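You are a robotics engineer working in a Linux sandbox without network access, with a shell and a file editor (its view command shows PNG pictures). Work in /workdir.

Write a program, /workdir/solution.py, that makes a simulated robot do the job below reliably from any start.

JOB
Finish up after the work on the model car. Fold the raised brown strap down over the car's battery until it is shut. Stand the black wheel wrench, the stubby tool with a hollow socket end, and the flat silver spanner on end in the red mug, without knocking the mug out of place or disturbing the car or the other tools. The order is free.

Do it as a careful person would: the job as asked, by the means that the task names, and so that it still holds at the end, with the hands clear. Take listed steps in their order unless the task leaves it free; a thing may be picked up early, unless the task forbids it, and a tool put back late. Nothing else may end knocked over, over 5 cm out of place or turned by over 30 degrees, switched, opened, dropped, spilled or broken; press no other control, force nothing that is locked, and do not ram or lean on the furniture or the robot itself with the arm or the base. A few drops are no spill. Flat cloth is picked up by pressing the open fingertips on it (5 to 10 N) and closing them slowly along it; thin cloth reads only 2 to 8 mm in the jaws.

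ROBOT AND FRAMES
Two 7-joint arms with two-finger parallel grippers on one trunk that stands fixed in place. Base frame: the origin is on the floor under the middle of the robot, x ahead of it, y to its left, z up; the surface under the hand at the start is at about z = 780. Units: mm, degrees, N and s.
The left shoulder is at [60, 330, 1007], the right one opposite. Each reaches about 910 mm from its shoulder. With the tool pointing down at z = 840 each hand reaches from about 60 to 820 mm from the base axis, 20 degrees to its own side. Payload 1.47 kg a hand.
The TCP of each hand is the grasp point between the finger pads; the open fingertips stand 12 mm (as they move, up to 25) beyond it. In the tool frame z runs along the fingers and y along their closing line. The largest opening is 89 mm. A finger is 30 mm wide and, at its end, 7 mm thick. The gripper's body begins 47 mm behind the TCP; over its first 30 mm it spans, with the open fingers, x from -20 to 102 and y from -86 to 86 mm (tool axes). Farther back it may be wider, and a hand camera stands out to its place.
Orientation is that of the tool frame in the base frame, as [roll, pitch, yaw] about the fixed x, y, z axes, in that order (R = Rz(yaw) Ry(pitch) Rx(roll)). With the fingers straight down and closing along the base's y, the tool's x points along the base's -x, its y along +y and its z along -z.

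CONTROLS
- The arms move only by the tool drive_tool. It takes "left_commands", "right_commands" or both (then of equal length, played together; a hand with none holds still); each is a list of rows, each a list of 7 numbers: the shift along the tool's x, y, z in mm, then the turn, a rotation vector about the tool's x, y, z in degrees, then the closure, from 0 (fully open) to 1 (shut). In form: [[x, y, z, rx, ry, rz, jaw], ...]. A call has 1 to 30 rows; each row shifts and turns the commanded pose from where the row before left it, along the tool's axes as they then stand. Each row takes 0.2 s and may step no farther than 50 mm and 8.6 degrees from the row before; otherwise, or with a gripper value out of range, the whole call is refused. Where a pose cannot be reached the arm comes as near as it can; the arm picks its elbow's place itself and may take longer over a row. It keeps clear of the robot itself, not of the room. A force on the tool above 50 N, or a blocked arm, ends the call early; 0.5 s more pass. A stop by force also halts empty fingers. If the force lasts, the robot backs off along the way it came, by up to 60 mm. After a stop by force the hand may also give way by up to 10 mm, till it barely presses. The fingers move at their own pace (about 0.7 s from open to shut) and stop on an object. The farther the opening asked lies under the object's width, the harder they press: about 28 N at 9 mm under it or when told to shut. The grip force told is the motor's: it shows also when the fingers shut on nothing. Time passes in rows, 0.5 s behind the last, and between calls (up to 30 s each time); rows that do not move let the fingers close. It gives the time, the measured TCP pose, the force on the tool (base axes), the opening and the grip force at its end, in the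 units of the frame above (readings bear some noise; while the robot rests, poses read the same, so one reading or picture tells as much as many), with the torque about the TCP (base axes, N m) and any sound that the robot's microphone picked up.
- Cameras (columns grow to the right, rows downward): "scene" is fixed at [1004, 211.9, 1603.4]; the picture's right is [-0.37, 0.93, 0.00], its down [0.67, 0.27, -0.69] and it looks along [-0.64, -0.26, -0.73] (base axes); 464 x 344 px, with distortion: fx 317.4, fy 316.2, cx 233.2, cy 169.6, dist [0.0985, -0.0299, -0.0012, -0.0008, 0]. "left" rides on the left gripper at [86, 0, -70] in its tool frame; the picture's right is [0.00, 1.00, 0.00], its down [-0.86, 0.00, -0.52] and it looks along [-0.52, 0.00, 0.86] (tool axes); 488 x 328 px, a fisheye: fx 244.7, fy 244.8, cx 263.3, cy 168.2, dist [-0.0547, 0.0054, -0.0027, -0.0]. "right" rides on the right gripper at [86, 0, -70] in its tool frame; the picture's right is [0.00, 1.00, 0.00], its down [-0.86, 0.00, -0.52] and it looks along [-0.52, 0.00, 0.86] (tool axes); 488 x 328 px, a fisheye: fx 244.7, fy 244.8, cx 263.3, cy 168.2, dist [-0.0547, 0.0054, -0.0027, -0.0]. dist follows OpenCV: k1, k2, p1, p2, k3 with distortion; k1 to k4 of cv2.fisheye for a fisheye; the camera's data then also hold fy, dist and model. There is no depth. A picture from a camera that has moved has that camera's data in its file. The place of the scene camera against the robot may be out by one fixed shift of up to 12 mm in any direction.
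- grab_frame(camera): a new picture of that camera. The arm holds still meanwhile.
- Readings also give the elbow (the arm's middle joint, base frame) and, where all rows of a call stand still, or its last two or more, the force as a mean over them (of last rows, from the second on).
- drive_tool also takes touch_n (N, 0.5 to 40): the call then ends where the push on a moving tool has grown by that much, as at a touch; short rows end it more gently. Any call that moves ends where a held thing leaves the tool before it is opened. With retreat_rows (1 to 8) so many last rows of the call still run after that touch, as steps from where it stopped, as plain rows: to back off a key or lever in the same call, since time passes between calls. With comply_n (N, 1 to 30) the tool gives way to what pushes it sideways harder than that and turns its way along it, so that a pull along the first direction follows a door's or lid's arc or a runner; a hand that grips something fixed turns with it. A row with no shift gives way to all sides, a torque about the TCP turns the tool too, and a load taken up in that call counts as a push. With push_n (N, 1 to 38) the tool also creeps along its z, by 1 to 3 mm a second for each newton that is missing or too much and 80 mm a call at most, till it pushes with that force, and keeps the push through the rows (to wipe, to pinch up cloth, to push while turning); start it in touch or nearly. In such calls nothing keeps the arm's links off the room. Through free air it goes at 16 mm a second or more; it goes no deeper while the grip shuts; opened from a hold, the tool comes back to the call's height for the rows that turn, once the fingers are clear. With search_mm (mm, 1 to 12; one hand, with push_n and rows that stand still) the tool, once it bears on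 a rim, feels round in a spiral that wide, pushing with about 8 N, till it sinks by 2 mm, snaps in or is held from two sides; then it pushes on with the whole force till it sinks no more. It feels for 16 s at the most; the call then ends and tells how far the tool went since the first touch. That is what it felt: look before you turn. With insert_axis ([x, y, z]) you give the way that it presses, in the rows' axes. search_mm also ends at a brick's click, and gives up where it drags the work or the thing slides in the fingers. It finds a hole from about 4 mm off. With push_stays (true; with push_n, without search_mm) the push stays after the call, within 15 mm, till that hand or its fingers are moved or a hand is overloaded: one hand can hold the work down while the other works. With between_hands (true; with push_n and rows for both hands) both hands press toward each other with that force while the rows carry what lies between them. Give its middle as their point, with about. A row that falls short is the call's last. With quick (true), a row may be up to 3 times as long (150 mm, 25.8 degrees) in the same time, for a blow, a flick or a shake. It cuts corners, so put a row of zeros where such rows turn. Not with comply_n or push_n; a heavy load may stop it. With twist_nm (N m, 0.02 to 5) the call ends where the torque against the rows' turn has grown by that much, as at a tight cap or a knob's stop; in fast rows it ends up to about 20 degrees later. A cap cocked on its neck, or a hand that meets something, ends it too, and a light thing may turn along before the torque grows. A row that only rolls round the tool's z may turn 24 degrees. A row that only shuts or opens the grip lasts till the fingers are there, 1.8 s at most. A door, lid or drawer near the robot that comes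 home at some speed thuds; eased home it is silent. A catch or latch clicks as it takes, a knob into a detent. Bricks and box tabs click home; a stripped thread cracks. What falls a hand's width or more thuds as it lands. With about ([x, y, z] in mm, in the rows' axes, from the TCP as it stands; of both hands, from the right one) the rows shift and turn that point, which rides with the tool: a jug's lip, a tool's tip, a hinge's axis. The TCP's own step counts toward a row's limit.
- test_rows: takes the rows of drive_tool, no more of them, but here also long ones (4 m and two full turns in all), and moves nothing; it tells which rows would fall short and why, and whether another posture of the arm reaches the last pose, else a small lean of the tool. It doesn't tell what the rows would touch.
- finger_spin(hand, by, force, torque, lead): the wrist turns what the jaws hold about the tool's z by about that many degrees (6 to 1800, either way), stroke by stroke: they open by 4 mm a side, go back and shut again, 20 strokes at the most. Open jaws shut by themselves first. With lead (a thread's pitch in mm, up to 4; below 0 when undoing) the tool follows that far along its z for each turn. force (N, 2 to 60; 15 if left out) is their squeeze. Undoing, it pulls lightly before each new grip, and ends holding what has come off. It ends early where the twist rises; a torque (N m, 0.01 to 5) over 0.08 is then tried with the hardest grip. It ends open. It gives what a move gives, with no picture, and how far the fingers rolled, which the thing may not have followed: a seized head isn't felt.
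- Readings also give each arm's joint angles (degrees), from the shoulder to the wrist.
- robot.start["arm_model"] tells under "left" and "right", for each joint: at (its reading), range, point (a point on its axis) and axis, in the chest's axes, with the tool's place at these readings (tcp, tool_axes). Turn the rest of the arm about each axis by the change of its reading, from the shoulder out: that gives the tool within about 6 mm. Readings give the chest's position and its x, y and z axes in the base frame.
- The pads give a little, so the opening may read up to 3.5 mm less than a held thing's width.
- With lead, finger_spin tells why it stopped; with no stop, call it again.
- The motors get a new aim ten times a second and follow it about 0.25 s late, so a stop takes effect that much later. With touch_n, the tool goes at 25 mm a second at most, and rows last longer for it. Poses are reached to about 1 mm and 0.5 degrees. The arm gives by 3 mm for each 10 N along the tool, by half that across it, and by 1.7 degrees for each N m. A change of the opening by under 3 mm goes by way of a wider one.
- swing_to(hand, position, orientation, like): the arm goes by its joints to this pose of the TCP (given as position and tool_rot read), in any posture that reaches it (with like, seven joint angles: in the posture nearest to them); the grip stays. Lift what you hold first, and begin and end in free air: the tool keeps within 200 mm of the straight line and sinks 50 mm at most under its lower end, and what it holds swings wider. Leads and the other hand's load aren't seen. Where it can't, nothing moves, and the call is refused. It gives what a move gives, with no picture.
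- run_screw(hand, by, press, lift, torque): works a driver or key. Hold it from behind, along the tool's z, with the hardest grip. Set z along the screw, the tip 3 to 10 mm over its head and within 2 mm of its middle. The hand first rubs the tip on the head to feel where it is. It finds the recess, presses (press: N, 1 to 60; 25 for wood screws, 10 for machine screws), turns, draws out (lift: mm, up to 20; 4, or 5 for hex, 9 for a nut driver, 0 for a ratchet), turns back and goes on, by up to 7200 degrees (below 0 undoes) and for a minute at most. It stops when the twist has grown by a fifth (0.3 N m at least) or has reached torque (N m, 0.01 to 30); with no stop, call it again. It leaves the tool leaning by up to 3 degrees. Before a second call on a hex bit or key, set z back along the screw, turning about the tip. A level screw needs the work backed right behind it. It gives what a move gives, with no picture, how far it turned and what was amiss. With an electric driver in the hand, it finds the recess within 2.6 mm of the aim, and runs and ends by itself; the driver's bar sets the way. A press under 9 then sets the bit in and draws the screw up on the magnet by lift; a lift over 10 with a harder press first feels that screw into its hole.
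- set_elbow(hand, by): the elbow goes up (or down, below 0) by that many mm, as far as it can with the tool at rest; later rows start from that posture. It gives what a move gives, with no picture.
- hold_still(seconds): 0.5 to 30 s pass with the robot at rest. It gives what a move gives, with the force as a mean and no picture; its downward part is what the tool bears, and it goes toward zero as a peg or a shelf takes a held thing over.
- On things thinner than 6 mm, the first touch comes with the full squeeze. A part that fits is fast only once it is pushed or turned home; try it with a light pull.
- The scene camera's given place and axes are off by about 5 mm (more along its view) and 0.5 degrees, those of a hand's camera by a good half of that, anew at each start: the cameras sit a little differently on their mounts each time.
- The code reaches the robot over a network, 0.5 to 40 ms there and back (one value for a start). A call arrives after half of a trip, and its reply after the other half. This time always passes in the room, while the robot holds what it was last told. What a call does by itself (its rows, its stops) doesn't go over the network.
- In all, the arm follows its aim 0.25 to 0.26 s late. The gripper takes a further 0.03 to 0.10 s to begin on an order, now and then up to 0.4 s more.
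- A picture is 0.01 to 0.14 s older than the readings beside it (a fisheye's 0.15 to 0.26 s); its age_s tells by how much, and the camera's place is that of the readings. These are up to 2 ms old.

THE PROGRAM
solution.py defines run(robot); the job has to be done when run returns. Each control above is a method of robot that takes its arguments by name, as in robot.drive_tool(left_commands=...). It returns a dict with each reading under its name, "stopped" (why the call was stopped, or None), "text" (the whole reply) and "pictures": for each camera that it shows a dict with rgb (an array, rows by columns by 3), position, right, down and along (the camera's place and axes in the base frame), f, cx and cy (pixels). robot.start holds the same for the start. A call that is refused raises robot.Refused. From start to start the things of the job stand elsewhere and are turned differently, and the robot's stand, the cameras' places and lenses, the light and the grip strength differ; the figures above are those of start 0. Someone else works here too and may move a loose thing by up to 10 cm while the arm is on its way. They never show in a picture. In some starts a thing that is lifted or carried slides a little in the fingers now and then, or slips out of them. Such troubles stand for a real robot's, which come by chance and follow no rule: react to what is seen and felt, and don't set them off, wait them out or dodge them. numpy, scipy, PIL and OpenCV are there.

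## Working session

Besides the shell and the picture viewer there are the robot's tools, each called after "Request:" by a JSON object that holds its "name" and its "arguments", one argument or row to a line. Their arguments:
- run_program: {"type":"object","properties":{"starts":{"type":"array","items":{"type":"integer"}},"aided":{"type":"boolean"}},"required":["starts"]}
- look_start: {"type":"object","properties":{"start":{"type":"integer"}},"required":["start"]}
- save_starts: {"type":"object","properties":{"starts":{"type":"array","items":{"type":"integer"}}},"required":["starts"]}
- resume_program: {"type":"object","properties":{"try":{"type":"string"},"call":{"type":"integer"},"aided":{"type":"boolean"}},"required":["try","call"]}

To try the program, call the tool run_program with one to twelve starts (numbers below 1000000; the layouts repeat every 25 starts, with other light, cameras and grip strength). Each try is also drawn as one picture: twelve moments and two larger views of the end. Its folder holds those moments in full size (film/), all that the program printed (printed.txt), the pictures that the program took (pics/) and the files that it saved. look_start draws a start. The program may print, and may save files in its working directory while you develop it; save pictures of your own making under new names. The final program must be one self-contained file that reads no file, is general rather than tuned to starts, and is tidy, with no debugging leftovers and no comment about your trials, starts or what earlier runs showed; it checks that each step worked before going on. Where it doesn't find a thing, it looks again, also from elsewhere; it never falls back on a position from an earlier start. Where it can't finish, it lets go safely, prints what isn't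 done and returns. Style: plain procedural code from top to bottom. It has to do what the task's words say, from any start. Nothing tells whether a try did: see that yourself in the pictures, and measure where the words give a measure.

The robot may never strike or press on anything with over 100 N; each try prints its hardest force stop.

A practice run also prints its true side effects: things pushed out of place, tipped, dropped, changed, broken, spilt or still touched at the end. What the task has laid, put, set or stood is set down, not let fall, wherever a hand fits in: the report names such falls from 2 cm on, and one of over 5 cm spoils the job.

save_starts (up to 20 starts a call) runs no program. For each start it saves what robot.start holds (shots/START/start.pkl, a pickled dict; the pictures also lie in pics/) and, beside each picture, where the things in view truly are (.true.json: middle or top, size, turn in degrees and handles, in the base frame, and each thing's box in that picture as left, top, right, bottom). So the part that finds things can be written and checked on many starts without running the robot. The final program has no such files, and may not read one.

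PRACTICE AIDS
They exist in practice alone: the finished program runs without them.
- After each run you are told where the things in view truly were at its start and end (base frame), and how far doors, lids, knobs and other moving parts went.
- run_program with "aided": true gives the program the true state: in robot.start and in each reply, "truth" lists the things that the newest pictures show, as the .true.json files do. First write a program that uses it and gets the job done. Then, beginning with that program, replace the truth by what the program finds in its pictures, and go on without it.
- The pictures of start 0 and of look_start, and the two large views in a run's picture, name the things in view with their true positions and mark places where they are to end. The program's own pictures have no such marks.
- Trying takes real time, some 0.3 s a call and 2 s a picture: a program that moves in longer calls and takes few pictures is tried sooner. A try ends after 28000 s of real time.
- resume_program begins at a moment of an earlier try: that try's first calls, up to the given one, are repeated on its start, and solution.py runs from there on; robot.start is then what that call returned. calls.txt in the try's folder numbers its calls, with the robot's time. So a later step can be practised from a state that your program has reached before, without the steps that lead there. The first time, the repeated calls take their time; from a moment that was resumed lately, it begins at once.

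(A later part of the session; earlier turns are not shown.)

Request:
{"name": "run_program", "arguments": {
  "starts": [212,207,202,223,201,213],
  "aided": true
}}

```text
start 212: the program ran to its end; ended at 181 s after 100 calls; force stops 0; side effects: none; picture: runs/020_start212/film.png
truly, at the start (base frame, mm): wheel wrench middle [441.0, -235.0, 793.0], turned -136.0 degrees; mug middle [280.0, -179.0, 827.0], turned -70.0 degrees; car stand middle [792.0, -16.0, 818.0], turned -90.0 degrees; spanner middle [426.0, 207.0, 784.0], turned -79.0 degrees; left battery strap middle [753.0, -108.0, 953.0], turned to 60.0 degrees (shut 0.0, open 100.0); marker pen middle [340.0, 180.0, 789.0], turned -90.0 degrees; front left wheel middle [672.0, 154.0, 880.0], turned -90.0 degrees; front left tyre warmer middle [672.0, 154.0, 879.0], turned -90.0 degrees; front left steering knuckle middle [682.0, 154.0, 882.0], turned to 0.0 degrees (shut -18.0, open 18.0); rear left body pad middle [700.0, -234.0, 955.0], turned to -0.0 degrees (shut -12.0, open 12.0); motor fan rotor middle [729.0, 50.0, 876.0], turned to 0.0 degrees (shut 0.0, open 360.0); rear left wheel nut middle [650.0, -176.0, 880.0], turned -90.0 degrees
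truly, at the end (base frame, mm): wheel wrench middle [262.0, -177.0, 850.0], turned 78.0 degrees; mug middle [280.0, -179.0, 827.0], turned -70.0 degrees; car stand middle [792.0, -16.0, 818.0], turned -90.0 degrees; spanner middle [274.0, -131.0, 870.0], turned 89.0 degrees; left battery strap middle [754.0, -65.0, 881.0], turned to -0.0 degrees (shut 0.0, open 100.0)
truly, parts that move: left battery strap turns from 0 (shut) to 100 (open) degrees: 60 at the start, -0 to 60 on the way, -0 at the end; front left steering knuckle turns from -18 (shut) to 18 (open) degrees: 0 at the start, 0 to 0 on the way, 0 at the end; rear left body pad turns from -12 (shut) to 12 (open) degrees: -0 at the start, -0 to -0 on the way, -0 at the end; motor fan rotor turns from 0 (shut) to 360 (open) degrees: 0 at the start, 0 to 0 on the way, -0 at the end; rear right body pad turns from -12 (shut) to 12 (open) degrees: -0 at the start, -0 to -0 on the way, -0 at the end; right battery strap turns from 0 (shut) to 100 (open) degrees: -0 at the start, -0 to -0 on the way, -0 at the end; front left wheel hub turns from 0 (shut) to 360 (open) degrees: -0 at the start, -0 to -0 on the way, -0 at the end; rear left wheel hub turns from 0 (shut) to 360 (open) degrees: 0 at the start, 0 to 0 on the way, 0 at the end
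The strap is shut and both tools stand in the mug.

start 207: the program ran to its end; ended at 368 s after 182 calls; force stops 0; side effects: none; picture: runs/020_start207/film.png
truly, at the start (base frame, mm): wheel wrench middle [270.0, -265.0, 793.0], turned -167.0 degrees; mug middle [305.0, 27.0, 827.0], turned -70.0 degrees; car stand middle [792.0, 84.0, 818.0], turned -90.0 degrees; spanner middle [476.0, 128.0, 784.0], turned 115.0 degrees; left battery strap middle [754.0, -8.0, 953.0], turned to 60.0 degrees (shut 0.0, open 100.0); marker pen middle [340.0, 280.0, 789.0], turned -90.0 degrees; front left wheel middle [672.0, 254.0, 880.0], turned -90.0 degrees; front left tyre warmer middle [672.0, 254.0, 879.0], turned -90.0 degrees; front left steering knuckle middle [682.0, 254.0, 882.0], turned to 0.0 degrees (shut -18.0, open 18.0); rear left body pad middle [700.0, -134.0, 955.0], turned to -0.0 degrees (shut -12.0, open 12.0)
truly, at the end (base frame, mm): wheel wrench middle [282.0, 36.0, 850.0], turned 89.0 degrees; mug middle [305.0, 27.0, 827.0], turned -70.0 degrees; car stand middle [792.0, 84.0, 818.0], turned -90.0 degrees; spanner middle [327.0, 31.0, 870.0], turned 159.0 degrees; left battery strap middle [754.0, 35.0, 881.0], turned to -0.0 degrees (shut 0.0, open 100.0)
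truly, parts that move: left battery strap turns from 0 (shut) to 100 (open) degrees: 60 at the start, -0 to 60 on the way, -0 at the end; front left steering knuckle turns from -18 (shut) to 18 (open) degrees: 0 at the start, 0 to 0 on the way, 0 at the end; rear left body pad turns from -12 (shut) to 12 (open) degrees: -0 at the start, -0 to -0 on the way, -0 at the end; rear right body pad turns from -12 (shut) to 12 (open) degrees: -0 at the start, -0 to -0 on the way, -0 at the end; right battery strap turns from 0 (shut) to 100 (open) degrees: -0 at the start, -0 to -0 on the way, -0 at the end; motor fan rotor turns from 0 (shut) to 360 (open) degrees: 0 at the start, 0 to 0 on the way, -0 at the end; rear left wheel hub turns from 0 (shut) to 360 (open) degrees: 0 at the start, 0 to 0 on the way, 0 at the end; front left wheel hub turns from 0 (shut) to 360 (open) degrees: -0 at the start, -0 to -0 on the way, -0 at the end
Wrench: the wrench does not sit in the fingers as it should
Wrench: the left arm cannot swing to where it should
Wrench: the wrench slipped out of the fingers
The strap is shut and both tools stand in the mug.

start 202: the program ran to its end; ended at 215 s after 120 calls; force stops 0; side effects: none; picture: runs/020_start202/film.png
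truly, at the start (base frame, mm): wheel wrench middle [250.0, -278.0, 793.0], turned -39.0 degrees; mug middle [344.0, -26.0, 827.0], turned 77.0 degrees; car stand middle [742.0, 35.0, 818.0], turned -90.0 degrees; spanner middle [407.0, 224.0, 784.0], turned -133.0 degrees; left battery strap middle [704.0, -58.0, 953.0], turned to 60.0 degrees (shut 0.0, open 100.0); rear left body pad middle [650.0, -184.0, 955.0], turned to -0.0 degrees (shut -12.0, open 12.0); rear left wheel middle [622.0, -126.0, 880.0], turned -90.0 degrees; rear left tyre warmer middle [622.0, -126.0, 879.0], turned -90.0 degrees; front left wheel nut middle [600.0, 204.0, 880.0], turned -90.0 degrees; front left wheel middle [622.0, 204.0, 880.0], turned -90.0 degrees; front left tyre warmer middle [622.0, 204.0, 879.0], turned -90.0 degrees; front left steering knuckle middle [632.0, 204.0, 882.0], turned to 0.0 degrees (shut -18.0, open 18.0); marker pen middle [290.0, 230.0, 789.0], turned -90.0 degrees; motor fan rotor middle [679.0, 100.0, 876.0], turned to 0.0 degrees (shut 0.0, open 360.0); black battery plug middle [689.0, 46.0, 888.0], turned -90.0 degrees; front left body pad middle [690.0, 287.0, 922.0], turned to -0.0 degrees (shut -12.0, open 12.0)
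truly, at the end (base frame, mm): wheel wrench middle [323.0, -52.0, 850.0], turned 105.0 degrees; mug middle [344.0, -26.0, 827.0], turned 77.0 degrees; car stand middle [742.0, 35.0, 818.0], turned -90.0 degrees; spanner middle [360.0, -21.0, 868.0], turned -129.0 degrees; left battery strap middle [704.0, -15.0, 881.0], turned to -0.0 degrees (shut 0.0, open 100.0)
truly, parts that move: left battery strap turns from 0 (shut) to 100 (open) degrees: 60 at the start, -0 to 60 on the way, -0 at the end; rear left body pad turns from -12 (shut) to 12 (open) degrees: -0 at the start, -0 to -0 on the way, -0 at the end; front left steering knuckle turns from -18 (shut) to 18 (open) degrees: 0 at the start, 0 to 0 on the way, 0 at the end; motor fan rotor turns from 0 (shut) to 360 (open) degrees: 0 at the start, 0 to 0 on the way, -0 at the end; front left body pad turns from -12 (shut) to 12 (open) degrees: -0 at the start, -0 to -0 on the way, -0 at the end; rear right body pad turns from -12 (shut) to 12 (open) degrees: -0 at the start, -0 to -0 on the way, -0 at the end; right battery strap turns from 0 (shut) to 100 (open) degrees: -0 at the start, -0 to -0 on the way, -0 at the end; middle body pad turns from -4 (shut) to 44 (open) degrees: -0 at the start, -0 to -0 on the way, -0 at the end
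Spanner: the spanner does not sit in the fingers as it should
The strap is shut and both tools stand in the mug.

start 223: the program ran to its end; ended at 205 s after 114 calls; force stops 0; side effects: none; picture: runs/020_start223/film.png
truly, at the start (base frame, mm): wheel wrench middle [221.0, -130.0, 793.0], turned 26.0 degrees; mug middle [267.0, 86.0, 827.0], turned 59.0 degrees; car stand middle [742.0, 84.0, 818.0], turned -90.0 degrees; spanner middle [451.0, 296.0, 784.0], turned 80.0 degrees; left battery strap middle [704.0, -8.0, 953.0], turned to 60.0 degrees (shut 0.0, open 100.0); marker pen middle [290.0, 280.0, 789.0], turned -90.0 degrees; rear left body pad middle [650.0, -134.0, 955.0], turned to -0.0 degrees (shut -12.0, open 12.0); front left wheel nut middle [600.0, 254.0, 880.0], turned -90.0 degrees; front left wheel middle [622.0, 254.0, 880.0], turned -90.0 degrees; front left tyre warmer middle [622.0, 254.0, 879.0], turned -90.0 degrees; front left steering knuckle middle [632.0, 254.0, 882.0], turned to 0.0 degrees (shut -18.0, open 18.0); rear left wheel nut middle [600.0, -76.0, 880.0], turned -90.0 degrees; rear left wheel middle [622.0, -76.0, 880.0], turned -90.0 degrees; rear left tyre warmer middle [621.0, -76.0, 879.0], turned -90.0 degrees; front left body pad middle [690.0, 337.0, 922.0], turned to -0.0 degrees (shut -12.0, open 12.0); motor fan rotor middle [679.0, 150.0, 876.0], turned to 0.0 degrees (shut 0.0, open 360.0)
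truly, at the end (base frame, mm): wheel wrench middle [248.0, 85.0, 850.0], turned 60.0 degrees; mug middle [267.0, 86.0, 827.0], turned 59.0 degrees; car stand middle [742.0, 84.0, 818.0], turned -90.0 degrees; spanner middle [279.0, 46.0, 873.0], turned -46.0 degrees; left battery strap middle [704.0, 35.0, 881.0], turned to -0.0 degrees (shut 0.0, open 100.0)
truly, parts that move: left battery strap turns from 0 (shut) to 100 (open) degrees: 60 at the start, -0 to 60 on the way, -0 at the end; rear left body pad turns from -12 (shut) to 12 (open) degrees: -0 at the start, -0 to -0 on the way, -0 at the end; front left steering knuckle turns from -18 (shut) to 18 (open) degrees: 0 at the start, 0 to 0 on the way, 0 at the end; front left body pad turns from -12 (shut) to 12 (open) degrees: -0 at the start, -0 to -0 on the way, -0 at the end; motor fan rotor turns from 0 (shut) to 360 (open) degrees: 0 at the start, 0 to 0 on the way, -0 at the end; rear right body pad turns from -12 (shut) to 12 (open) degrees: -0 at the start, -0 to -0 on the way, -0 at the end; right battery strap turns from 0 (shut) to 100 (open) degrees: -0 at the start, -0 to -0 on the way, -0 at the end; front left wheel hub turns from 0 (shut) to 360 (open) degrees: -0 at the start, -0 to -0 on the way, -0 at the end
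Wrench: the wrench has moved
The strap is shut and both tools stand in the mug.

start 201: the program ran to its end; ended at 212 s after 115 calls; force stops 0; side effects: none; picture: runs/020_start201/film.png
truly, at the start (base frame, mm): wheel wrench middle [383.0, -315.0, 793.0], turned -97.0 degrees; mug middle [247.0, -137.0, 827.0], turned -36.0 degrees; car stand middle [742.0, 84.0, 818.0], turned -90.0 degrees; spanner middle [361.0, 25.0, 784.0], turned 84.0 degrees; left battery strap middle [704.0, -8.0, 953.0], turned to 60.0 degrees (shut 0.0, open 100.0); rear left body pad middle [650.0, -134.0, 955.0], turned to -0.0 degrees (shut -12.0, open 12.0); rear left wheel nut middle [600.0, -76.0, 880.0], turned -90.0 degrees; rear left wheel middle [622.0, -76.0, 880.0], turned -90.0 degrees; rear left tyre warmer middle [621.0, -76.0, 879.0], turned -90.0 degrees; front left wheel nut middle [600.0, 254.0, 880.0], turned -90.0 degrees; front left wheel middle [622.0, 254.0, 880.0], turned -90.0 degrees; front left tyre warmer middle [622.0, 254.0, 879.0], turned -90.0 degrees; front left steering knuckle middle [632.0, 254.0, 882.0], turned to 0.0 degrees (shut -18.0, open 18.0); black battery plug middle [689.0, 96.0, 888.0], turned -90.0 degrees; motor fan rotor middle [679.0, 150.0, 876.0], turned to 0.0 degrees (shut 0.0, open 360.0); hex driver middle [603.0, -320.0, 792.0], turned -2.0 degrees
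truly, at the end (base frame, mm): wheel wrench middle [220.0, -142.0, 850.0], turned -46.0 degrees; mug middle [247.0, -137.0, 827.0], turned -36.0 degrees; car stand middle [742.0, 84.0, 818.0], turned -90.0 degrees; spanner middle [255.0, -105.0, 869.0], turned 42.0 degrees; left battery strap middle [704.0, 35.0, 881.0], turned to -0.0 degrees (shut 0.0, open 100.0)
truly, parts that move: left battery strap turns from 0 (shut) to 100 (open) degrees: 60 at the start, -0 to 60 on the way, -0 at the end; rear left body pad turns from -12 (shut) to 12 (open) degrees: -0 at the start, -0 to -0 on the way, -0 at the end; front left steering knuckle turns from -18 (shut) to 18 (open) degrees: 0 at the start, 0 to 0 on the way, 0 at the end; motor fan rotor turns from 0 (shut) to 360 (open) degrees: 0 at the start, 0 to 0 on the way, -0 at the end; rear right body pad turns from -12 (shut) to 12 (open) degrees: -0 at the start, -0 to -0 on the way, -0 at the end; right battery strap turns from 0 (shut) to 100 (open) degrees: -0 at the start, -0 to -0 on the way, -0 at the end; front left wheel hub turns from 0 (shut) to 360 (open) degrees: -0 at the start, -0 to -0 on the way, -0 at the end; rear left wheel hub turns from 0 (shut) to 360 (open) degrees: 0 at the start, 0 to 0 on the way, 0 at the end
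Spanner: the spanner has moved
The strap is shut and both tools stand in the mug.

start 213: the program ran to its end; ended at 246 s after 127 calls; force stops 0; side effects: none; picture: runs/020_start213/film.png
truly, at the start (base frame, mm): wheel wrench middle [209.0, -206.0, 793.0], turned -94.0 degrees; mug middle [321.0, -120.0, 827.0], turned -162.0 degrees; car stand middle [742.0, 84.0, 818.0], turned -90.0 degrees; spanner middle [348.0, 331.0, 784.0], turned -103.0 degrees; left battery strap middle [704.0, -8.0, 953.0], turned to 60.0 degrees (shut 0.0, open 100.0); rear left body pad middle [650.0, -134.0, 955.0], turned to -0.0 degrees (shut -12.0, open 12.0); front left wheel nut middle [600.0, 254.0, 880.0], turned -90.0 degrees; marker pen middle [290.0, 280.0, 789.0], turned -90.0 degrees; front left wheel middle [622.0, 254.0, 880.0], turned -90.0 degrees; front left tyre warmer middle [622.0, 254.0, 879.0], turned -90.0 degrees; front left steering knuckle middle [632.0, 254.0, 882.0], turned to 0.0 degrees (shut -18.0, open 18.0); rear left wheel middle [622.0, -76.0, 880.0], turned -90.0 degrees; rear left tyre warmer middle [621.0, -76.0, 879.0], turned -90.0 degrees; motor fan rotor middle [679.0, 150.0, 876.0], turned to 0.0 degrees (shut 0.0, open 360.0); black battery plug middle [689.0, 96.0, 888.0], turned -90.0 degrees; front left body pad middle [690.0, 337.0, 922.0], turned to -0.0 degrees (shut -12.0, open 12.0)
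truly, at the end (base frame, mm): wheel wrench middle [320.0, -124.0, 850.0], turned -150.0 degrees; mug middle [321.0, -120.0, 827.0], turned -162.0 degrees; car stand middle [742.0, 84.0, 818.0], turned -90.0 degrees; spanner middle [357.0, -94.0, 867.0], turned -132.0 degrees; left battery strap middle [704.0, 35.0, 881.0], turned to -0.0 degrees (shut 0.0, open 100.0)
truly, parts that move: left battery strap turns from 0 (shut) to 100 (open) degrees: 60 at the start, -0 to 60 on the way, -0 at the end; rear left body pad turns from -12 (shut) to 12 (open) degrees: -0 at the start, -0 to -0 on the way, -0 at the end; front left steering knuckle turns from -18 (shut) to 18 (open) degrees: 0 at the start, 0 to 0 on the way, 0 at the end; motor fan rotor turns from 0 (shut) to 360 (open) degrees: 0 at the start, 0 to 0 on the way, -0 at the end; front left body pad turns from -12 (shut) to 12 (open) degrees: -0 at the start, -0 to -0 on the way, -0 at the end; right battery strap turns from 0 (shut) to 100 (open) degrees: -0 at the start, -0 to -0 on the way, -0 at the end; rear right body pad turns from -12 (shut) to 12 (open) degrees: -0 at the start, -0 to -0 on the way, -0 at the end; front left wheel hub turns from 0 (shut) to 360 (open) degrees: -0 at the start, -0 to -0 on the way, -0 at the end
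The strap is shut and both tools stand in the mug.
```

```bash
cd /workdir; ls; ls runs | tail -30; wc -l src/* dev/final_v2.py; ./L 020_start207 | cut -c1-260 | head -120
```

```text
CALLS
L
MONT
__pycache__
build.sh
dev
pics
runs
shots
solution.py
src
start0
view
017_start203
017_start206
017_start208
017_start209
017_start210
017_start211
017_start213
017_start214
017_start215
017_start216
018_start210
018_start213
019_start202
019_start204
019_start205
019_start207
019_start212
019_start217
019_start218
019_start219
019_start220
019_start221
019_start222
019_start223
020_start201
020_start202
020_start207
020_start212
020_start213
020_start223
   176 src/a_head.py
   503 src/b_see.py
   374 src/c_plan.py
   669 src/d_act.py
  1722 dev/final_v2.py
  3444 total
[  0     0s]   v0 mug [299.5  38.5] r=0.58 err [ 0.9 -6. ] 0.5s
[  0     0s]   v0 mug [297.8  45. ] r=0.61 err [-0.9  0.5] 0.4s
[  0     0s]   v0 find wrench [ 273.  -274.5  192.8  780. ] r=0.68 err [ 3.  -9.5] -0.2 1.2s
[  0     0s]   v0 find wrench [ 270.5 -265.5  192.7  780. ] r=0.75 err [ 0.5 -0.5] -0.3 0.8s
[  0     0s]   v0 find spanner [478.5 123.  116.6 780. ] r=0.45 err [ 2.5 -5. ] 1.6 1.3s
[  0     0s]   v0 find spanner [476.5 129.5 117.  780. ] r=0.41 err [0.5 1.5] 2.0 1.5s
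[  1    13s] swing left -> [ 360.  660. 1180.  170.    0.] q [-34.2  -2.  -13.1  83.7  -0.5  98.4 122.6]
[  2    15s] swing right -> [ 611.   -69.7 1108.6  179.6  -28. ] q [  30.6    6.8   -1.    94.8  -16.8   54.9 -142.9]
[  4    18s] swing right -> [ 563.3   90.6 1116.2  179.6  -32. ] q [  33.3   19.2   17.5   78.1  -32.6   64.8 -121.5]
[  6    20s] swing right -> [ 566.2   10.6 1100.   179.6  -18. ] q [  37.7   15.     0.4   81.1  -12.    70.  -138.9]
[  7    20s]   strap car [648.8 -75.5   0.3] angle 61.0 r=0.50 err [-1.4  1.   0. ] now 60.0 0.3s
[  8    27s] swing right -> [ 360. -660. 1180.  190.    0.] q [-31.7  -2.4 -15.4  84.2  -0.7  97.9 122.7]
[  9    32s] swing left -> [ 633.1  -25.3 1124.1  192.3  -45. ] q [  51.2   18.8  -12.4   82.6  -37.9   55.3 -111.9]
[ 12    35s] drive left -> [ 743.1  -24.7 1084.1  192.3  -45. ]  F [0.5, 0.2, -0.5] op 0.0
[ 14    45s] drive left -> [742.7  54.5 924.4 192.3 -45. ]  F [0.7, 0.2, -0.1] op 0.0
[ 15    50s]    HEARD click
[ 15    50s] drive left -> [742.7  55.1 911.6 192.3 -45. ] told [742.7  55.6 901.8 192.3 -45. ] TOUCH F [-0.1, -0.2, -0.3] op 0.0
[ 16    52s] drive left -> [ 632.7   54.5 1124.1  192.3  -45. ]  F [0.1, 0.1, 0.0] op 0.0
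[ 17    54s] swing left -> [ 610.5  -68.7 1108.6  180.3  -28. ] q [  46.9   25.3   -7.8   69.2  -16.1   65.  -134.7]
[ 20    57s] swing left -> [ 685.8   91.7 1102.7  180.3   -8. ] q [  22.6   51.3   -3.    19.4   -0.4  101.5 -159. ]
[ 22    58s] swing left -> [ 596.2   11.2 1102.7  180.3   -8. ] q [  33.7   27.5   -1.9   59.6   -3.5   86.3 -147.5]
[ 23    58s]   strap car [648.4 -81.1   0.4] angle 1.0 r=0.81 err [-2.8 -4.4  0. ] now -0.0 0.2s
[ 23    58s]   grip left end -1 fit [66.   0.  11.9  0. ] open 46.0 merit 4.8 stand False 1.2s
[ 24    65s] swing left -> [ 270.1 -275.2 1064.9   12.8    0. ] q [73.  41.9 -4.8 40.7  3.  97.5 82.7]
[ 25    65s]   v7 find wrench [ 272.5 -263.   193.2  780. ] r=0.66 err [2.5 2. ] 0.1 0.4s
[ 25    65s]   v7 mug [297.2  48.8] r=0.67 err [-1.4  4.3] 0.2s
[ 25    65s]   grip right end 1 fit [ 62.8   0.  106.5  53. ] open 46.0 merit 4.0 stand True 1.4s
[ 25    65s]   grip right end 1 fit [ 62.8   0.  106.5  53. ] open 46.0 merit 4.0 stand True 1.4s
[ 26    72s] swing left -> [ 360.  660. 1180.  170.    0.] q [-37.   -2.1 -10.6  83.9  -0.2  98.3 122.5]
[ 27    78s] swing right -> [ 330.8 -249.4 1066.9  193.1   53. ] q [ -25.5    7.9   43.3   99.6    0.3  127.3 -173. ]
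[ 28    78s]   v8 find wrench [ 270.5 -265.5  192.8  780. ] r=0.73 err [ 0.5 -0.5] -0.2 0.4s
[ 28    78s]   v8 mug [298.   43.8] r=0.63 err [-0.6 -0.7] 0.1s
[ 28    78s]   grip right end 1 fit [ 62.8   0.  106.5  53. ] open 46.0 merit 4.8 stand True 1.4s
[ 31    84s] drive right -> [ 328.8 -252.2  876.9  192.8   53. ]  F [0.4, -0.2, 0.4] op 46.1
[ 32    84s]   v9 find wrench [ 272.5 -265.   193.8  780. ] r=0.51 err [2.5 0. ] 0.9 0.4s
[ 33    86s] drive right -> [ 330.6 -250.7  838.9  193.9   53. ]  F [0.4, -0.4, -0.5] op 46.1
[ 34    86s]   v10 find wrench [ 323.5 -252.    13.4  780. ] r=0.50 err [53.5 13. ] -179.6 0.5s
[ 35    89s] drive right -> [ 329.7 -250.5  812.9  193.5   53. ]  F [0.4, 0.4, -0.6] op 46.1
[ 36    92s] drive right -> [ 329.7 -250.5  805.9  193.5   53. ] told [ 329.7 -250.5  796.9  193.5   53. ] TOUCH F [-0.6, 0.1, 1.6] op 46.1
[ 37    92s] drive right -> [ 329.7 -250.5  807.8  193.5   53. ]  F [-0.1, 0.2, 0.3] op 46.1
[ 39    94s]   v11 held wrench d=[-15.7  -1.2 -12.2   3.1] reach 93 r=0.38 err(tool) [-13.5  -1.4 -16.4] tilt 1 true(tool) [25.5  0.2 58.4] 0.6s
[ 40    95s] ## Wrench: the wrench does not sit in the fingers as it should
[ 42    97s] drive right -> [ 329.7 -250.5  837.8  193.5   53. ]  F [1.2, -0.4, 0.8] op 46.3
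[ 43    99s] drive right -> [ 329.7 -250.5 1075.   193.5   53. ]  F [-0.5, 1.0, 0.2] op 46.3
[ 44   101s] swing right -> [ 298.1 -277.5 1083.6  154.    12. ] q [  14.5  -37.1   -5.8  129.     3.4   97.7 -143.6]
[ 46   102s]   v12 find wrench [ 270.  -264.5  193.8  780. ] r=0.75 err [ 1.  -0.5] -0.1 0.5s
[ 46   102s]   grip right end 1 fit [94.2  0.  52.9 21. ] open 46.0 merit 2.7 stand True 0.8s
[ 47   106s] swing right -> [ 312.6 -254.  1068.6  193.9   21. ] q [  60.3  -29.7  -33.7  121.1   -9.5  104.4 -161.4]
[ 48   106s]   v13 find wrench [ 271.5 -264.   194.3  780. ] r=0.76 err [2.5 0. ] 0.3 0.4s
[ 48   106s]   v13 mug [299.5  47.5] r=0.63 err [0.9 3. ] 0.2s
[ 48   106s]   grip left end 1 fit [94.2  0.  52.9 21. ] open 46.0 merit 3.6 stand True 1.2s
[ 48   106s]   grip left end 1 fit [94.2  0.  52.9 21. ] open 46.0 merit 3.6 stand True 1.1s
[ 49   115s] swing right -> [ 360. -660. 1180.  190.    0.] q [-32.6  -2.  -14.8  83.9  -0.3  98.2 122.7]
[ 50   118s] ## Wrench: the left arm cannot swing to where it should
[ 51   120s] swing left -> [ 275.1 -234.7 1083.6  263.    12. ] q [ 65.9  16.9   1.1  79.4   6.   73.3 -31.1]
[ 52   120s]   v14 find wrench [ 274.5 -264.   194.3  780. ] r=0.72 err [5.5 0. ] 0.3 0.4s
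[ 52   120s]   grip right end 1 fit [ 62.8   0.  106.5  53. ] open 46.0 merit 2.8 stand True 1.4s
[ 53   127s] swing left -> [ 360.  660. 1180.  170.    0.] q [-44.9  -2.   -2.8  84.    0.1  98.2 122.4]
[ 54   134s] swing right -> [ 332.5 -249.2 1066.9  194.3   53. ] q [ -27.1    9.1   46.1   99.    -0.7  127.6 -172.7]
[ 55   134s]   v15 find wrench [ 271.5 -264.5  194.2  780. ] r=0.71 err [ 2.5 -0.5] 0.2 0.4s
[ 55   134s]   v15 mug [298.5  45.2] r=0.54 err [-0.1  0.8] 0.1s
[ 55   134s]   grip left end 1 fit [65.6  0.  40.3 20. ] open 46.0 merit 4.5 stand False 1.2s
[ 55   134s]   grip left end 1 fit [65.6  0.  40.3 20. ] open 46.0 merit 4.5 stand False 1.3s
[ 56   143s] swing right -> [ 360. -660. 1180.  190.    0.] q [-46.2  -2.1  -1.7  84.1   0.2  98.  122.1]
[ 57   148s] swing left -> [ 283.5 -261.4 1068.5  194.3   20. ] q [ 56.4  45.8  13.6  35.7  10.3 102.6 -97.6]
[ 58   148s]   v16 find wrench [ 271.  -266.5  194.7  780. ] r=0.75 err [ 2.  -2.5] 0.6 0.5s
[ 58   148s]   v16 mug [297.8  45. ] r=0.58 err [-0.9  0.5] 0.2s
[ 58   148s]   grip left end 1 fit [65.6  0.  40.3 20. ] open 46.0 merit 5.3 stand False 1.3s
[ 61   153s] drive left -> [ 283.  -263.4  958.5  194.6   20. ]  F [0.6, -0.8, -0.7] op 46.1
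[ 62   153s]   v17 find wrench [ 270.5 -265.   194.5  780. ] r=0.70 err [ 1.5 -1. ] 0.5 0.5s
[ 64   162s] drive left -> [ 282.5 -261.9  814.5  194.3   20. ]  F [-1.2, 0.2, 0.5] op 46.5
[ 65   165s] drive left -> [ 282.5 -261.9  807.1  194.3   20. ] told [ 282.5 -261.9  798.5  194.3   20. ] TOUCH F [0.7, -0.1, 0.9] op 46.5
[ 66   166s] drive left -> [ 282.5 -261.9  809.   194.3   20. ]  F [0.4, 0.5, 0.1] op 46.5
[ 68   169s] drive left -> [ 282.5 -261.9  869.   194.3   20. ]  F [-0.6, -0.8, -1.3] op 26.0
[ 70   173s] drive left -> [ 380.7 -254.3  908.5  239.3   20. ]  F [-0.6, 0.6, -1.1] op 26.0
[ 71   174s] drive left -> [ 380.7 -254.3  853.5  239.3   20. ]  F [0.2, 0.5, -0.7] op 26.0
[ 72   180s] drive left -> [ 380.7 -254.3  809.   239.3   20. ] told [ 380.7 -254.3  780.   239.3   20. ] TOUCH F [0.3, 0.1, -0.3] op 26.0
[ 75   182s] drive left -> [ 380.7 -254.3  839.   239.3   20. ]  F [-0.5, 0.1, -0.2] op 39.9
[ 76   184s] drive left -> [ 380.7 -254.3 1075.   239.3   20. ]  F [0.4, 0.1, 0.8] op 39.9
[ 77   185s] swing left -> [ 345.5 -291.2 1083.6  263.    12. ] q [ 61.2  42.9   4.3  39.    3.5  88.  -32.9]
[ 79   187s]   v18 find wrench [ 376.4 -267.1  239.3  780. ] r=0.72 err [ 2.4 -1.1] 0.3 0.5s
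[ 79   187s]   grip left end 1 fit [73.4  0.  94.9 45. ] open 46.0 merit 4.4 stand True 1.4s
[ 80   191s] swing left -> [ 405.  -218.9 1068.2  239.3   45. ] q [ 57.3  24.3 -17.3  80.6  53.8  73.9 -93.9]
[ 81   191s]   v19 find wrench [ 374.4 -267.6  239.3  780. ] r=0.68 err [ 0.4 -1.6] 0.3 0.4s
[ 81   191s]   v19 mug [178.  -29.8] r=0.01 err [-120.6  -74.2] 0.0s
[ 81   191s]   grip left end 1 fit [73.4  0.  94.9 45. ] open 46.0 merit 5.3 stand True 1.4s
[ 84   196s] drive left -> [ 403.  -219.4  878.2  239.3   45. ]  F [0.5, 0.1, -0.1] op 45.8
[ 85   196s]   v20 find wrench [ 375.9 -267.6  239.2  780. ] r=0.65 err [ 1.9 -1.6] 0.2 0.7s
[ 86   199s] drive left -> [ 404.5 -219.4  840.2  239.3   45. ]  F [-0.1, -0.5, -0.6] op 45.8
[ 87   199s]   v21 find wrench [ 375.9 -266.6  239.7  780. ] r=0.64 err [ 1.9 -0.6] 0.6 0.5s
[ 88   202s] drive left -> [ 404.2 -218.3  814.2  239.7   45. ]  F [-0.7, 0.7, 0.0] op 45.8
[ 89   205s] drive left -> [ 404.2 -218.3  807.1  239.7   45. ] told [ 404.2 -218.3  798.2  239.6   45. ] TOUCH F [-0.1, 0.2, 0.9] op 45.8
[ 90   206s] drive left -> [ 404.2 -218.3  808.9  239.7   45. ]  F [-0.3, 0.5, 0.3] op 45.8
[ 92   207s]   v22 held wrench d=[-0.3  0.3  0.5  0. ] reach 112 r=0.59 err(tool) [ 0.3 -0.5 -0.5] tilt 2 true(tool) [28.3  0.8 51.3] 0.3s
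[ 93   209s]    STOP drive_tool stopped in row 6 (left hand): the held thing left the tool; the commanded pose is now the measured one
[ 93   209s] ## Wrench: the wrench slipped out of the fingers
[ 96   212s] drive left -> [ 404.2 -218.3  898.9  239.7   45. ]  F [-0.4, -0.2, -0.3] op 40.0
[ 97   214s] drive left -> [ 404.2 -218.3 1075.   239.7   45. ]  F [0.0, 0.2, 0.5] op 40.0
[ 98   217s] swing left -> [ 320.2 -305.7 1083.6  -33.    12. ] q [71.9 48.3 -5.  29.3 -3.4 92.9 35.3]
[100   218s]   v23 find wrench [ 377.  -266.3  239.2  780. ] r=0.71 err [2.  1.7] 0.2 0.5s
[100   218s]   grip left end 1 fit [73.4  0.  94.9 45. ] open 46.0 merit 4.4 stand True 1.5s
[101   224s] swing left -> [ 405.6 -218.2 1068.2  239.2   45. ] q [ 56.1  24.5 -16.1  80.2  53.6  74.2 -93.7]
[102   224s]   v24 find wrench [ 376.  -269.3  239.   780. ] r=0.68 err [ 1.  -1.3] -0.0 0.4s
[102   224s]   v24 mug [171.5 -77.2] r=0.02 err [-127.1 -121.7] 0.0s
[102   224s]   grip left end 1 fit [73.4  0.  94.9 45. ] open 46.0 merit 5.3 stand True 1.3s
[105   228s] drive left -> [ 404.9 -221.4  878.2  238.8   45. ]  F [0.1, -1.0, 0.2] op 46.0
[106   228s]   v25 find wrench [ 377.5 -267.3  239.2  780. ] r=0.67 err [2.5 0.7] 0.2 0.4s
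[107   231s] drive left -> [ 406.1 -219.2  840.2  239.2   45. ]  F [-0.1, -0.4, -0.6] op 46.0
[108   231s]   v26 find wrench [ 375.  -268.3  239.2  780. ] r=0.63 err [-0.  -0.3] 0.2 0.5s
[109   233s] drive left -> [ 403.6 -220.2  814.2  239.2   45. ]  F [0.0, -1.3, 0.0] op 46.0
[110   237s] drive left -> [ 403.6 -220.2  807.3  239.2   45. ] told [ 403.6 -220.2  798.2  239.2   45. ] TOUCH F [-0.5, 0.1, 0.1] op 46.0
[111   238s] drive left -> [ 403.6 -220.2  809.2  239.2   45. ]  F [0.5, -0.1, -0.4] op 46.0
[113   239s]   v27 held wrench d=[-0.6  0.   1.   0. ] reach 112 r=0.59 err(tool) [ 0.3 -1.1  0.5] tilt 4 true(tool) [28.   1.1 50.7] 0.6s
[114   241s] drive left -> [ 403.6 -220.2  869.2  239.2   45. ]  F [-0.4, 0.2, -0.7] op 25.7
[117   250s] drive left -> [ 320.9  -57.1 1001.4   30.   -10. ]  F [0.4, -0.3, -1.1] op 25.7
[118   250s]   v28 held wrench d=[-1.5  0.6 -0.1 -0.7] reach 111 r=0.67 err(tool) [-1.   0.4  0.5] tilt 55 true(tool) [28.   0.2 50.4] 0.3s
[118   250s]   v28 mug [296.2  45.5] r=0.54 err [-2.4  1. ] 0.2s
[118   250s]   spot [-14.  -8.] lean 0 worth 4.7
[120   254s] drive left -> [ 309.4   53.1 1014.2   30.   -45. ]  F [-0.6, 1.5, -0.4] op 25.7
[121   254s]   v29 held wrench d=[-1.5  0.6  0.8 -0.1] reach 112 r=0.58 err(tool) [-0.6  0.2  0.6] tilt 90 true(tool) [28.1  0.4 50.8] 0.3s
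```

```bash
cd /workdir; ./L 020_start202 | cut -c1-260 | head -120
```

```text
[  0     0s]   v0 mug [340.  -40.2] r=0.58 err [0.2 3.9] 0.6s
[  0     0s]   v0 mug [336.5 -45.2] r=0.59 err [-3.3 -1.1] 0.6s
[  0     0s]   v0 find wrench [ 251.  -275.   319.9  780. ] r=0.63 err [1. 3.] -1.1 1.0s
[  0     0s]   v0 find wrench [ 244.5 -282.5  320.2  780. ] r=0.75 err [-5.5 -4.5] -0.8 1.1s
[  0     0s]   v0 find spanner [408.5 225.5 227.2 780. ] r=0.53 err [1.5 1.5] 0.2 1.5s
[  0     0s]   v0 find spanner [406.5 222.5 226.8 780. ] r=0.43 err [-0.5 -1.5] -0.1 1.5s
[  1    14s] swing left -> [ 360.  660. 1180.  170.    0.] q [-33.7  -2.3 -13.5  84.2  -0.7  97.8 123. ]
[  2    16s] swing right -> [ 636.8 -120.6 1102.7  180.1   -8. ] q [   4.4   25.2   24.7   65.3  -13.7   84.5 -153.3]
[  4    17s] swing right -> [ 605.    39.4 1100.   180.1  -18. ] q [  39.5   26.9   -2.5   64.1  -10.1   74.8 -141. ]
[  6    18s] swing right -> [ 546.6  -40.7 1102.7  180.1   -8. ] q [  33.8   12.4   -1.5   81.2   -4.1   79.5 -147.4]
[  7    18s]   strap car [ 601.9 -123.9   -0.2] angle 61.0 r=0.58 err [1.  1.8 0. ] now 60.0 0.3s
[  8    22s] swing right -> [ 586.6  -73.5 1124.1  191.8  -45. ] q [  31.6   -7.1   -3.5  118.   -26.1   27.8 -145.3]
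[ 11    25s] drive right -> [ 696.6  -73.9 1084.1  191.8  -45. ]  F [-0.8, -0.6, 0.3] op 0.0
[ 13    35s] drive right -> [696.9   5.3 924.4 191.8 -45. ]  F [-0.4, 0.4, -0.2] op 0.0
[ 14    40s]    HEARD click
[ 14    40s] drive right -> [696.9   5.9 911.7 191.8 -45. ] told [696.9   6.4 901.8 191.8 -45. ] TOUCH F [-0.6, 0.2, 0.5] op 0.0
[ 15    42s] drive right -> [ 586.9    6.3 1124.1  191.8  -45. ]  F [0.6, -0.5, 0.5] op 0.0
[ 16    44s] swing right -> [ 639.8 -117.  1102.7  179.8   -8. ] q [   4.6   26.1   25.1   64.   -14.    84.9 -152.9]
[ 19    46s] swing right -> [ 608.9   43.1 1100.   179.8  -18. ] q [  39.2   28.5   -2.1   61.6  -10.1   75.7 -140.9]
[ 21    48s] swing right -> [ 550.1  -36.7 1102.7  179.8   -8. ] q [  33.4   13.8   -0.9   79.4   -4.1   80.  -146.7]
[ 22    48s]   strap car [ 600.4 -125.4   -0.4] angle 0.5 r=0.73 err [-0.4 -0.1  0. ] now -0.0 0.2s
[ 22    48s]   grip right end -1 fit [72.   0.  93.4 45. ] open 46.0 merit 5.3 stand True 1.4s
[ 23    52s] swing right -> [ 292.3 -309.8 1068.2  139.8   45. ] q [  51.6  -32.8  -53.4  122.6    7.6  109.4 -128.8]
[ 24    52s]   v7 find wrench [ 244.5 -279.   321.   780. ] r=0.73 err [-5.5 -1. ] 0.0 0.4s
[ 24    52s]   v7 mug [335.5 -41.8] r=0.63 err [-4.3  2.4] 0.2s
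[ 24    52s]   grip right end -1 fit [72.   0.  93.4 45. ] open 46.0 merit 6.0 stand True 1.3s
[ 27    58s] drive right -> [ 286.4 -313.   878.2  141.    45. ]  F [-0.3, 0.8, 0.5] op 45.6
[ 28    58s]   v8 find wrench [ 251.  -278.5  320.7  780. ] r=0.67 err [ 1.  -0.5] -0.3 0.4s
[ 29    60s] drive right -> [ 292.7 -312.7  840.2  140.7   45. ]  F [-0.4, 0.0, 0.5] op 45.6
[ 30    60s]   v9 find wrench [ 250.5 -278.5  320.3  780. ] r=0.63 err [ 0.5 -0.5] -0.7 0.4s
[ 31    63s] drive right -> [ 292.  -313.   814.2  140.3   45. ]  F [0.1, 1.2, 0.1] op 45.6
[ 32    66s] drive right -> [ 292.  -313.   807.2  140.3   45. ] told [ 292.  -313.   798.2  500.3   45. ] TOUCH F [0.2, -0.3, 0.5] op 45.6
[ 33    66s] drive right -> [ 292.  -313.   809.1  140.3   45. ]  F [0.1, -0.3, 0.7] op 45.6
[ 35    68s]   v10 held wrench d=[-0.3  0.6  0.6  0.8] reach 110 r=0.60 err(tool) [ 0.5  0.4 -0.9] tilt 0 true(tool) [27.2  0.2 49.8] 0.2s
[ 36    69s] drive right -> [ 292.  -313.   869.1  140.3   45. ]  F [-0.2, 1.0, -1.9] op 26.0
[ 38    76s] drive right -> [ 359.7 -143.2  999.7   30.   -10. ]  F [-0.5, 0.1, -1.4] op 26.0
[ 39    76s]   v11 held wrench d=[-0.5  1.5  0.9  0.8] reach 111 r=0.70 err(tool) [ 1.   1.5 -0.2] tilt 55 true(tool) [26.8 -0.  49.6] 0.3s
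[ 39    76s]   v11 mug [338.2 -43.2] r=0.57 err [-1.6  0.9] 0.1s
[ 39    76s]   spot [-14.  -8.] lean 0 worth 4.5
[ 41    79s] drive right -> [ 351.4  -35.7 1012.2   30.   -45. ]  F [0.0, 0.4, -2.1] op 26.0
[ 42    79s]   v12 held wrench d=[-1.1  1.2  1.2  1.5] reach 110 r=0.62 err(tool) [ 0.4  1.  -1.3] tilt 90 true(tool) [27.3  0.2 50.4] 0.3s
[ 43    81s] drive right -> [ 351.4  -35.7 1000.2   30.   -45. ]  F [-0.3, -0.2, -0.9] op 26.0
[ 44    81s]   v13 held wrench d=[-0.5  1.2  0.9  0.8] reach 111 r=0.62 err(tool) [ 0.6  1.1 -0.8] tilt 90 true(tool) [27.1  0.1 50.1] 0.4s
[ 44    81s]   spot [-14.  -8.] lean 0 worth 4.5
[ 45    84s] drive right -> [351.4 -35.7 949.2  30.  -45. ]  F [-0.1, -0.3, -1.1] op 26.0
[ 47    88s] drive right -> [337.4 -43.7 912.2  30.  -45. ]  F [-0.3, 0.6, -0.7] op 26.0
[ 48    90s] drive right -> [337.4 -43.7 904.4  30.  -45. ] told [337.4 -43.7 890.2  30.  -45. ] TOUCH F [-0.2, 0.5, 0.3] op 26.0
[ 50    94s] drive right -> [377.2 -20.7 950.4  30.  -45. ]  F [-0.7, 0.2, 0.0] op 39.9
[ 52    95s] drive right -> [377.2 -20.7 980.4  30.  -45. ]  F [-0.4, -0.5, 0.3] op 39.9
[ 53    96s] drive right -> [ 377.2  -20.7 1075.    30.   -45. ]  F [-0.2, 1.0, -0.9] op 39.9
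[ 54    98s] swing right -> [ 308.7  -43.2 1083.6    0.    12. ] q [ 48.3 -25.5   5.  124.6  -7.5  73.7  54.7]
[ 56   100s]   v15 mug [340.8 -43.5] r=0.60 err [0.9 0.6] 0.1s
[ 57   102s] swing right -> [ 340.7 -171.7 1051.   270.   -10. ] q [ 29.5 -34.8  -5.  135.8   6.6  74.8 114.1]
[ 59   104s] swing right -> [ 468.9  -43.5 1051.     0.   -10. ] q [33.5 11.6 -1.1 87.6  5.4 89.4 31.8]
[ 60   104s]   v16 mug [341.2 -43.2] r=0.54 err [1.4 0.9] 0.0s
[ 60   104s]   v17 mug [339.2 -42.2] r=0.48 err [-0.6  1.9] 0.0s
[ 60   104s]   v15 find wrench [359.2 -17.5 222.3 875. ] r=0.09 err [36.2 34.5] 92.4 0.3s
[ 60   104s]   v15 x3 standing wrench foot [-20.9   0. ] lean 5 to -66 r=0.41 err [-0.9  3.3  0.7] tilt 90 1.3s
[ 60   104s]   grip right end -1 fit [ 79.    0.  113.3  45. ] open 33.0 merit 5.4 stand True 1.6s
[ 61   110s] swing right -> [ 375.2  189.5 1068.2   47.2   45. ] q [100.1  -0.9 -41.  120.  -29.6  18.7  36.5]
[ 62   110s]   v18 find spanner [407.5 226.5 227.7 780. ] r=0.44 err [0.5 2.5] 0.6 1.0s
[ 62   110s]   v18 mug [ 220.8 -163.5] r=0.00 err [-119.1 -119.4] 0.0s
[ 62   110s]   grip right end -1 fit [ 79.    0.  113.3  45. ] open 33.0 merit 6.2 stand True 1.6s
[ 65   116s] drive right -> [374.5 190.3 878.2  47.6  45. ]  F [0.7, 0.5, 1.0] op 33.4
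[ 66   116s]   v19 find spanner [407.  224.5 225.8 780. ] r=0.55 err [0.  0.5] -1.2 0.8s
[ 67   118s] drive right -> [372.8 189.3 840.2  45.8  45. ]  F [-0.2, 0.3, -0.3] op 33.1
[ 68   118s]   v20 find spanner [410.  227.  225.5 780. ] r=0.53 err [ -5. -15.] -1.5 0.9s
[ 69   121s] drive right -> [375.6 192.1 814.2  45.5  45. ]  F [-0.7, -0.2, 0.4] op 33.1
[ 70   124s] drive right -> [375.6 192.1 808.   45.5  45. ] told [375.6 192.1 798.2 405.5  45. ] TOUCH F [0.0, 0.6, 1.0] op 33.1
[ 71   125s] drive right -> [375.6 192.1 808.7  45.5  45. ]  F [0.2, -0.5, -0.8] op 33.8
[ 73   127s] ## Spanner: the spanner does not sit in the fingers as it should
[ 75   128s] drive right -> [375.6 192.1 838.7  45.5  45. ]  F [-0.4, -0.9, 0.0] op 32.6
[ 76   130s] drive right -> [ 375.6  192.1 1075.    45.5   45. ]  F [0.8, 0.0, -0.6] op 32.6
[ 77   132s] swing right -> [ 397.   200.4 1083.6   64.    12. ] q [56.  21.2  1.5 73.7  0.8 73.  -7. ]
[ 79   134s]   v21 find spanner [428. 280. 225. 780.] r=0.47 err [-2.  2.] -2.0 0.9s
[ 79   134s]   grip left end 1 fit [ 84.    0.  118.3  45. ] open 33.0 merit 5.3 stand True 1.7s
[ 80   140s] swing right -> [ 360. -660. 1180.  190.    0.] q [-41.4  -1.8  -6.   83.6  -0.2  98.4 122.7]
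[ 81   146s] swing left -> [ 467.6  319.6 1068.2  225.    45. ] q [ -25.8   16.6   14.9   84.8   21.9  116.3 -141.8]
[ 82   146s]   v22 find spanner [427.5 279.  226.2 780. ] r=0.44 err [-2.5  1. ] -0.9 1.2s
[ 82   146s]   v22 mug [339.  -42.8] r=0.53 err [-0.8  1.4] 0.2s
[ 82   146s]   grip left end 1 fit [ 84.    0.  118.3  45. ] open 33.0 merit 6.1 stand True 1.4s
[ 85   152s] drive left -> [466.3 319.4 878.2 226.1  45. ]  F [-0.8, 0.6, 0.2] op 32.7
[ 86   152s]   v23 find spanner [431.5 279.  226.2 780. ] r=0.49 err [1.5 1. ] -0.9 1.2s
[ 87   155s] drive left -> [470.3 319.4 840.2 226.1  45. ]  F [-0.2, -0.9, -0.3] op 32.7
[ 88   155s]   v24 find spanner [430.  279.  226.8 780. ] r=0.52 err [0. 1.] -0.1 1.0s
[ 89   158s] drive left -> [468.3 319.9 814.2 226.9  45. ]  F [0.2, -0.8, 0.2] op 32.7
[ 90   161s] drive left -> [468.3 319.9 808.  226.9  45. ] told [468.3 319.9 798.2 226.9  45. ] TOUCH F [0.0, 0.0, 1.1] op 32.7
[ 91   162s] drive left -> [468.3 319.9 808.7 226.9  45. ]  F [-0.4, 0.0, 0.2] op 32.7
[ 93   163s]   v25 held spanner d=[ 2.2  0.3 -0.5 -0.7] reach 137 r=0.49 err(tool) [ 0.2  0.7 -1. ] tilt 1 true(tool) [23.7 -0.4 58.1] 0.7s
[ 94   166s] drive left -> [468.3 319.9 868.7 226.9  45. ]  F [-0.4, -0.5, -0.7] op 12.7
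[ 97   174s] drive left -> [ 382.9 -140.3 1064.6   45.   -10. ]  F [0.2, 0.1, -1.1] op 12.7
[ 98   174s]   v26 held spanner d=[ 2.4  0.3 -1.1 -0.7] reach 138 r=0.49 err(tool) [ 1.5  0.7 -0.9] tilt 55 true(tool) [23.5 -0.4 58.3] 0.8s
[ 98   174s]   v26 mug [339.2 -44.5] r=0.48 err [-0.6 -0.4] 0.2s
[ 98   174s]   spot [10. 10.] lean 9 worth 6.0
[100   178s] drive left -> [ 366.4  -17.4 1076.8   45.   -45. ]  F [-0.9, 0.0, -0.7] op 12.7
[101   178s]   v27 held spanner d=[1.9 0.3 0.2 0. ] reach 139 r=0.46 err(tool) [ 1.2  0.7 -0.1] tilt 91 true(tool) [24.1 -0.4 57.9] 0.7s
[102   182s] drive left -> [ 366.4  -17.4 1027.3   45.   -45. ]  F [-0.7, -0.7, -0.7] op 12.7
[103   182s]   v28 held spanner d=[ 2.   0.  -1.2 -0.7] reach 138 r=0.49 err(tool) [ 1.1  0.4 -1.1] tilt 90 true(tool) [23.5 -0.4 58.3] 0.8s
[103   182s]   spot [10. 10.] lean 9 worth 6.0
[104   186s] drive left -> [366.4 -17.4 976.3  45.  -45. ]  F [-0.1, 0.0, -0.7] op 12.7
[106   190s] drive left -> [381.4  -2.3 934.   45.  -53.6]  F [-0.6, -0.5, -0.5] op 12.7
[107   193s] drive left -> [381.4  -2.3 926.3  45.  -53.6] told [381.4  -2.3 912.   45.  -53.6] TOUCH F [-0.5, -0.4, 0.6] op 12.7
[109   196s] drive left -> [418.4  34.7 964.9  45.  -53.6]  F [-0.7, -0.6, 0.1] op 40.3
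[111   198s] drive left -> [418.4  34.7 994.9  45.  -53.6]  F [0.4, 0.1, 0.0] op 40.3
[112   199s] drive left -> [ 418.4   34.7 1075.    45.   -53.6]  F [-0.4, -0.3, 0.2] op 40.3
[113   203s] swing left -> [ 367.2  -34.9 1083.6  199.    12. ] q [  41.4    4.     3.2   92.9   10.5   88.4 -117.4]
[115   204s]   v30 mug [341.  -43.5] r=0.47 err [1.2 0.6] 0.1s
[116   206s] swing left -> [ 284.8 -158.7 1051.   244.   -10. ] q [ 66.4  18.2   2.9  78.9  -8.3  89.8 -46.2]
[118   209s] swing left -> [ 456.2  -99.7 1051.   -26.   -10. ] q [ 45.3  34.5   0.7  53.8   3.2 101.1  20.4]
[119   209s]   v31 mug [342.5 -42. ] r=0.51 err [2.7 2.1] 0.0s
[119   209s]   v32 mug [339.5 -40. ] r=0.43 err [-0.3  4.1] 0.0s
[119   209s]   v30 find wrench [361. -46.  59. 875.] r=0.13 err [38.  6.] -46.1 0.4s
[119   209s]   v30 x3 standing wrench foot [-22.9  -2. ] lean 5 to -45 r=0.32 err [-1.2  2.8  0.8] tilt 90 1.3s
[119   209s]   v30 find spanner [348.5 -34.  225.8 875. ] r=0.23 err [-11.5 -13. ] -5.2 0.8s
[119   209s]   v30 x3 standing spanner foot [ 0.8 -5.7] lean 22 to 53 r=0.56 err [ 1.4 -2.3  0.6] tilt 113 0.5s
[120   216s] swing left -> [ 360.  660. 1180.  170.    0.] q [-40.1  -1.8  -7.4  83.6   0.   98.3 122.3]
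[120   216s] ## The strap is shut and both tools stand in the mug.
```

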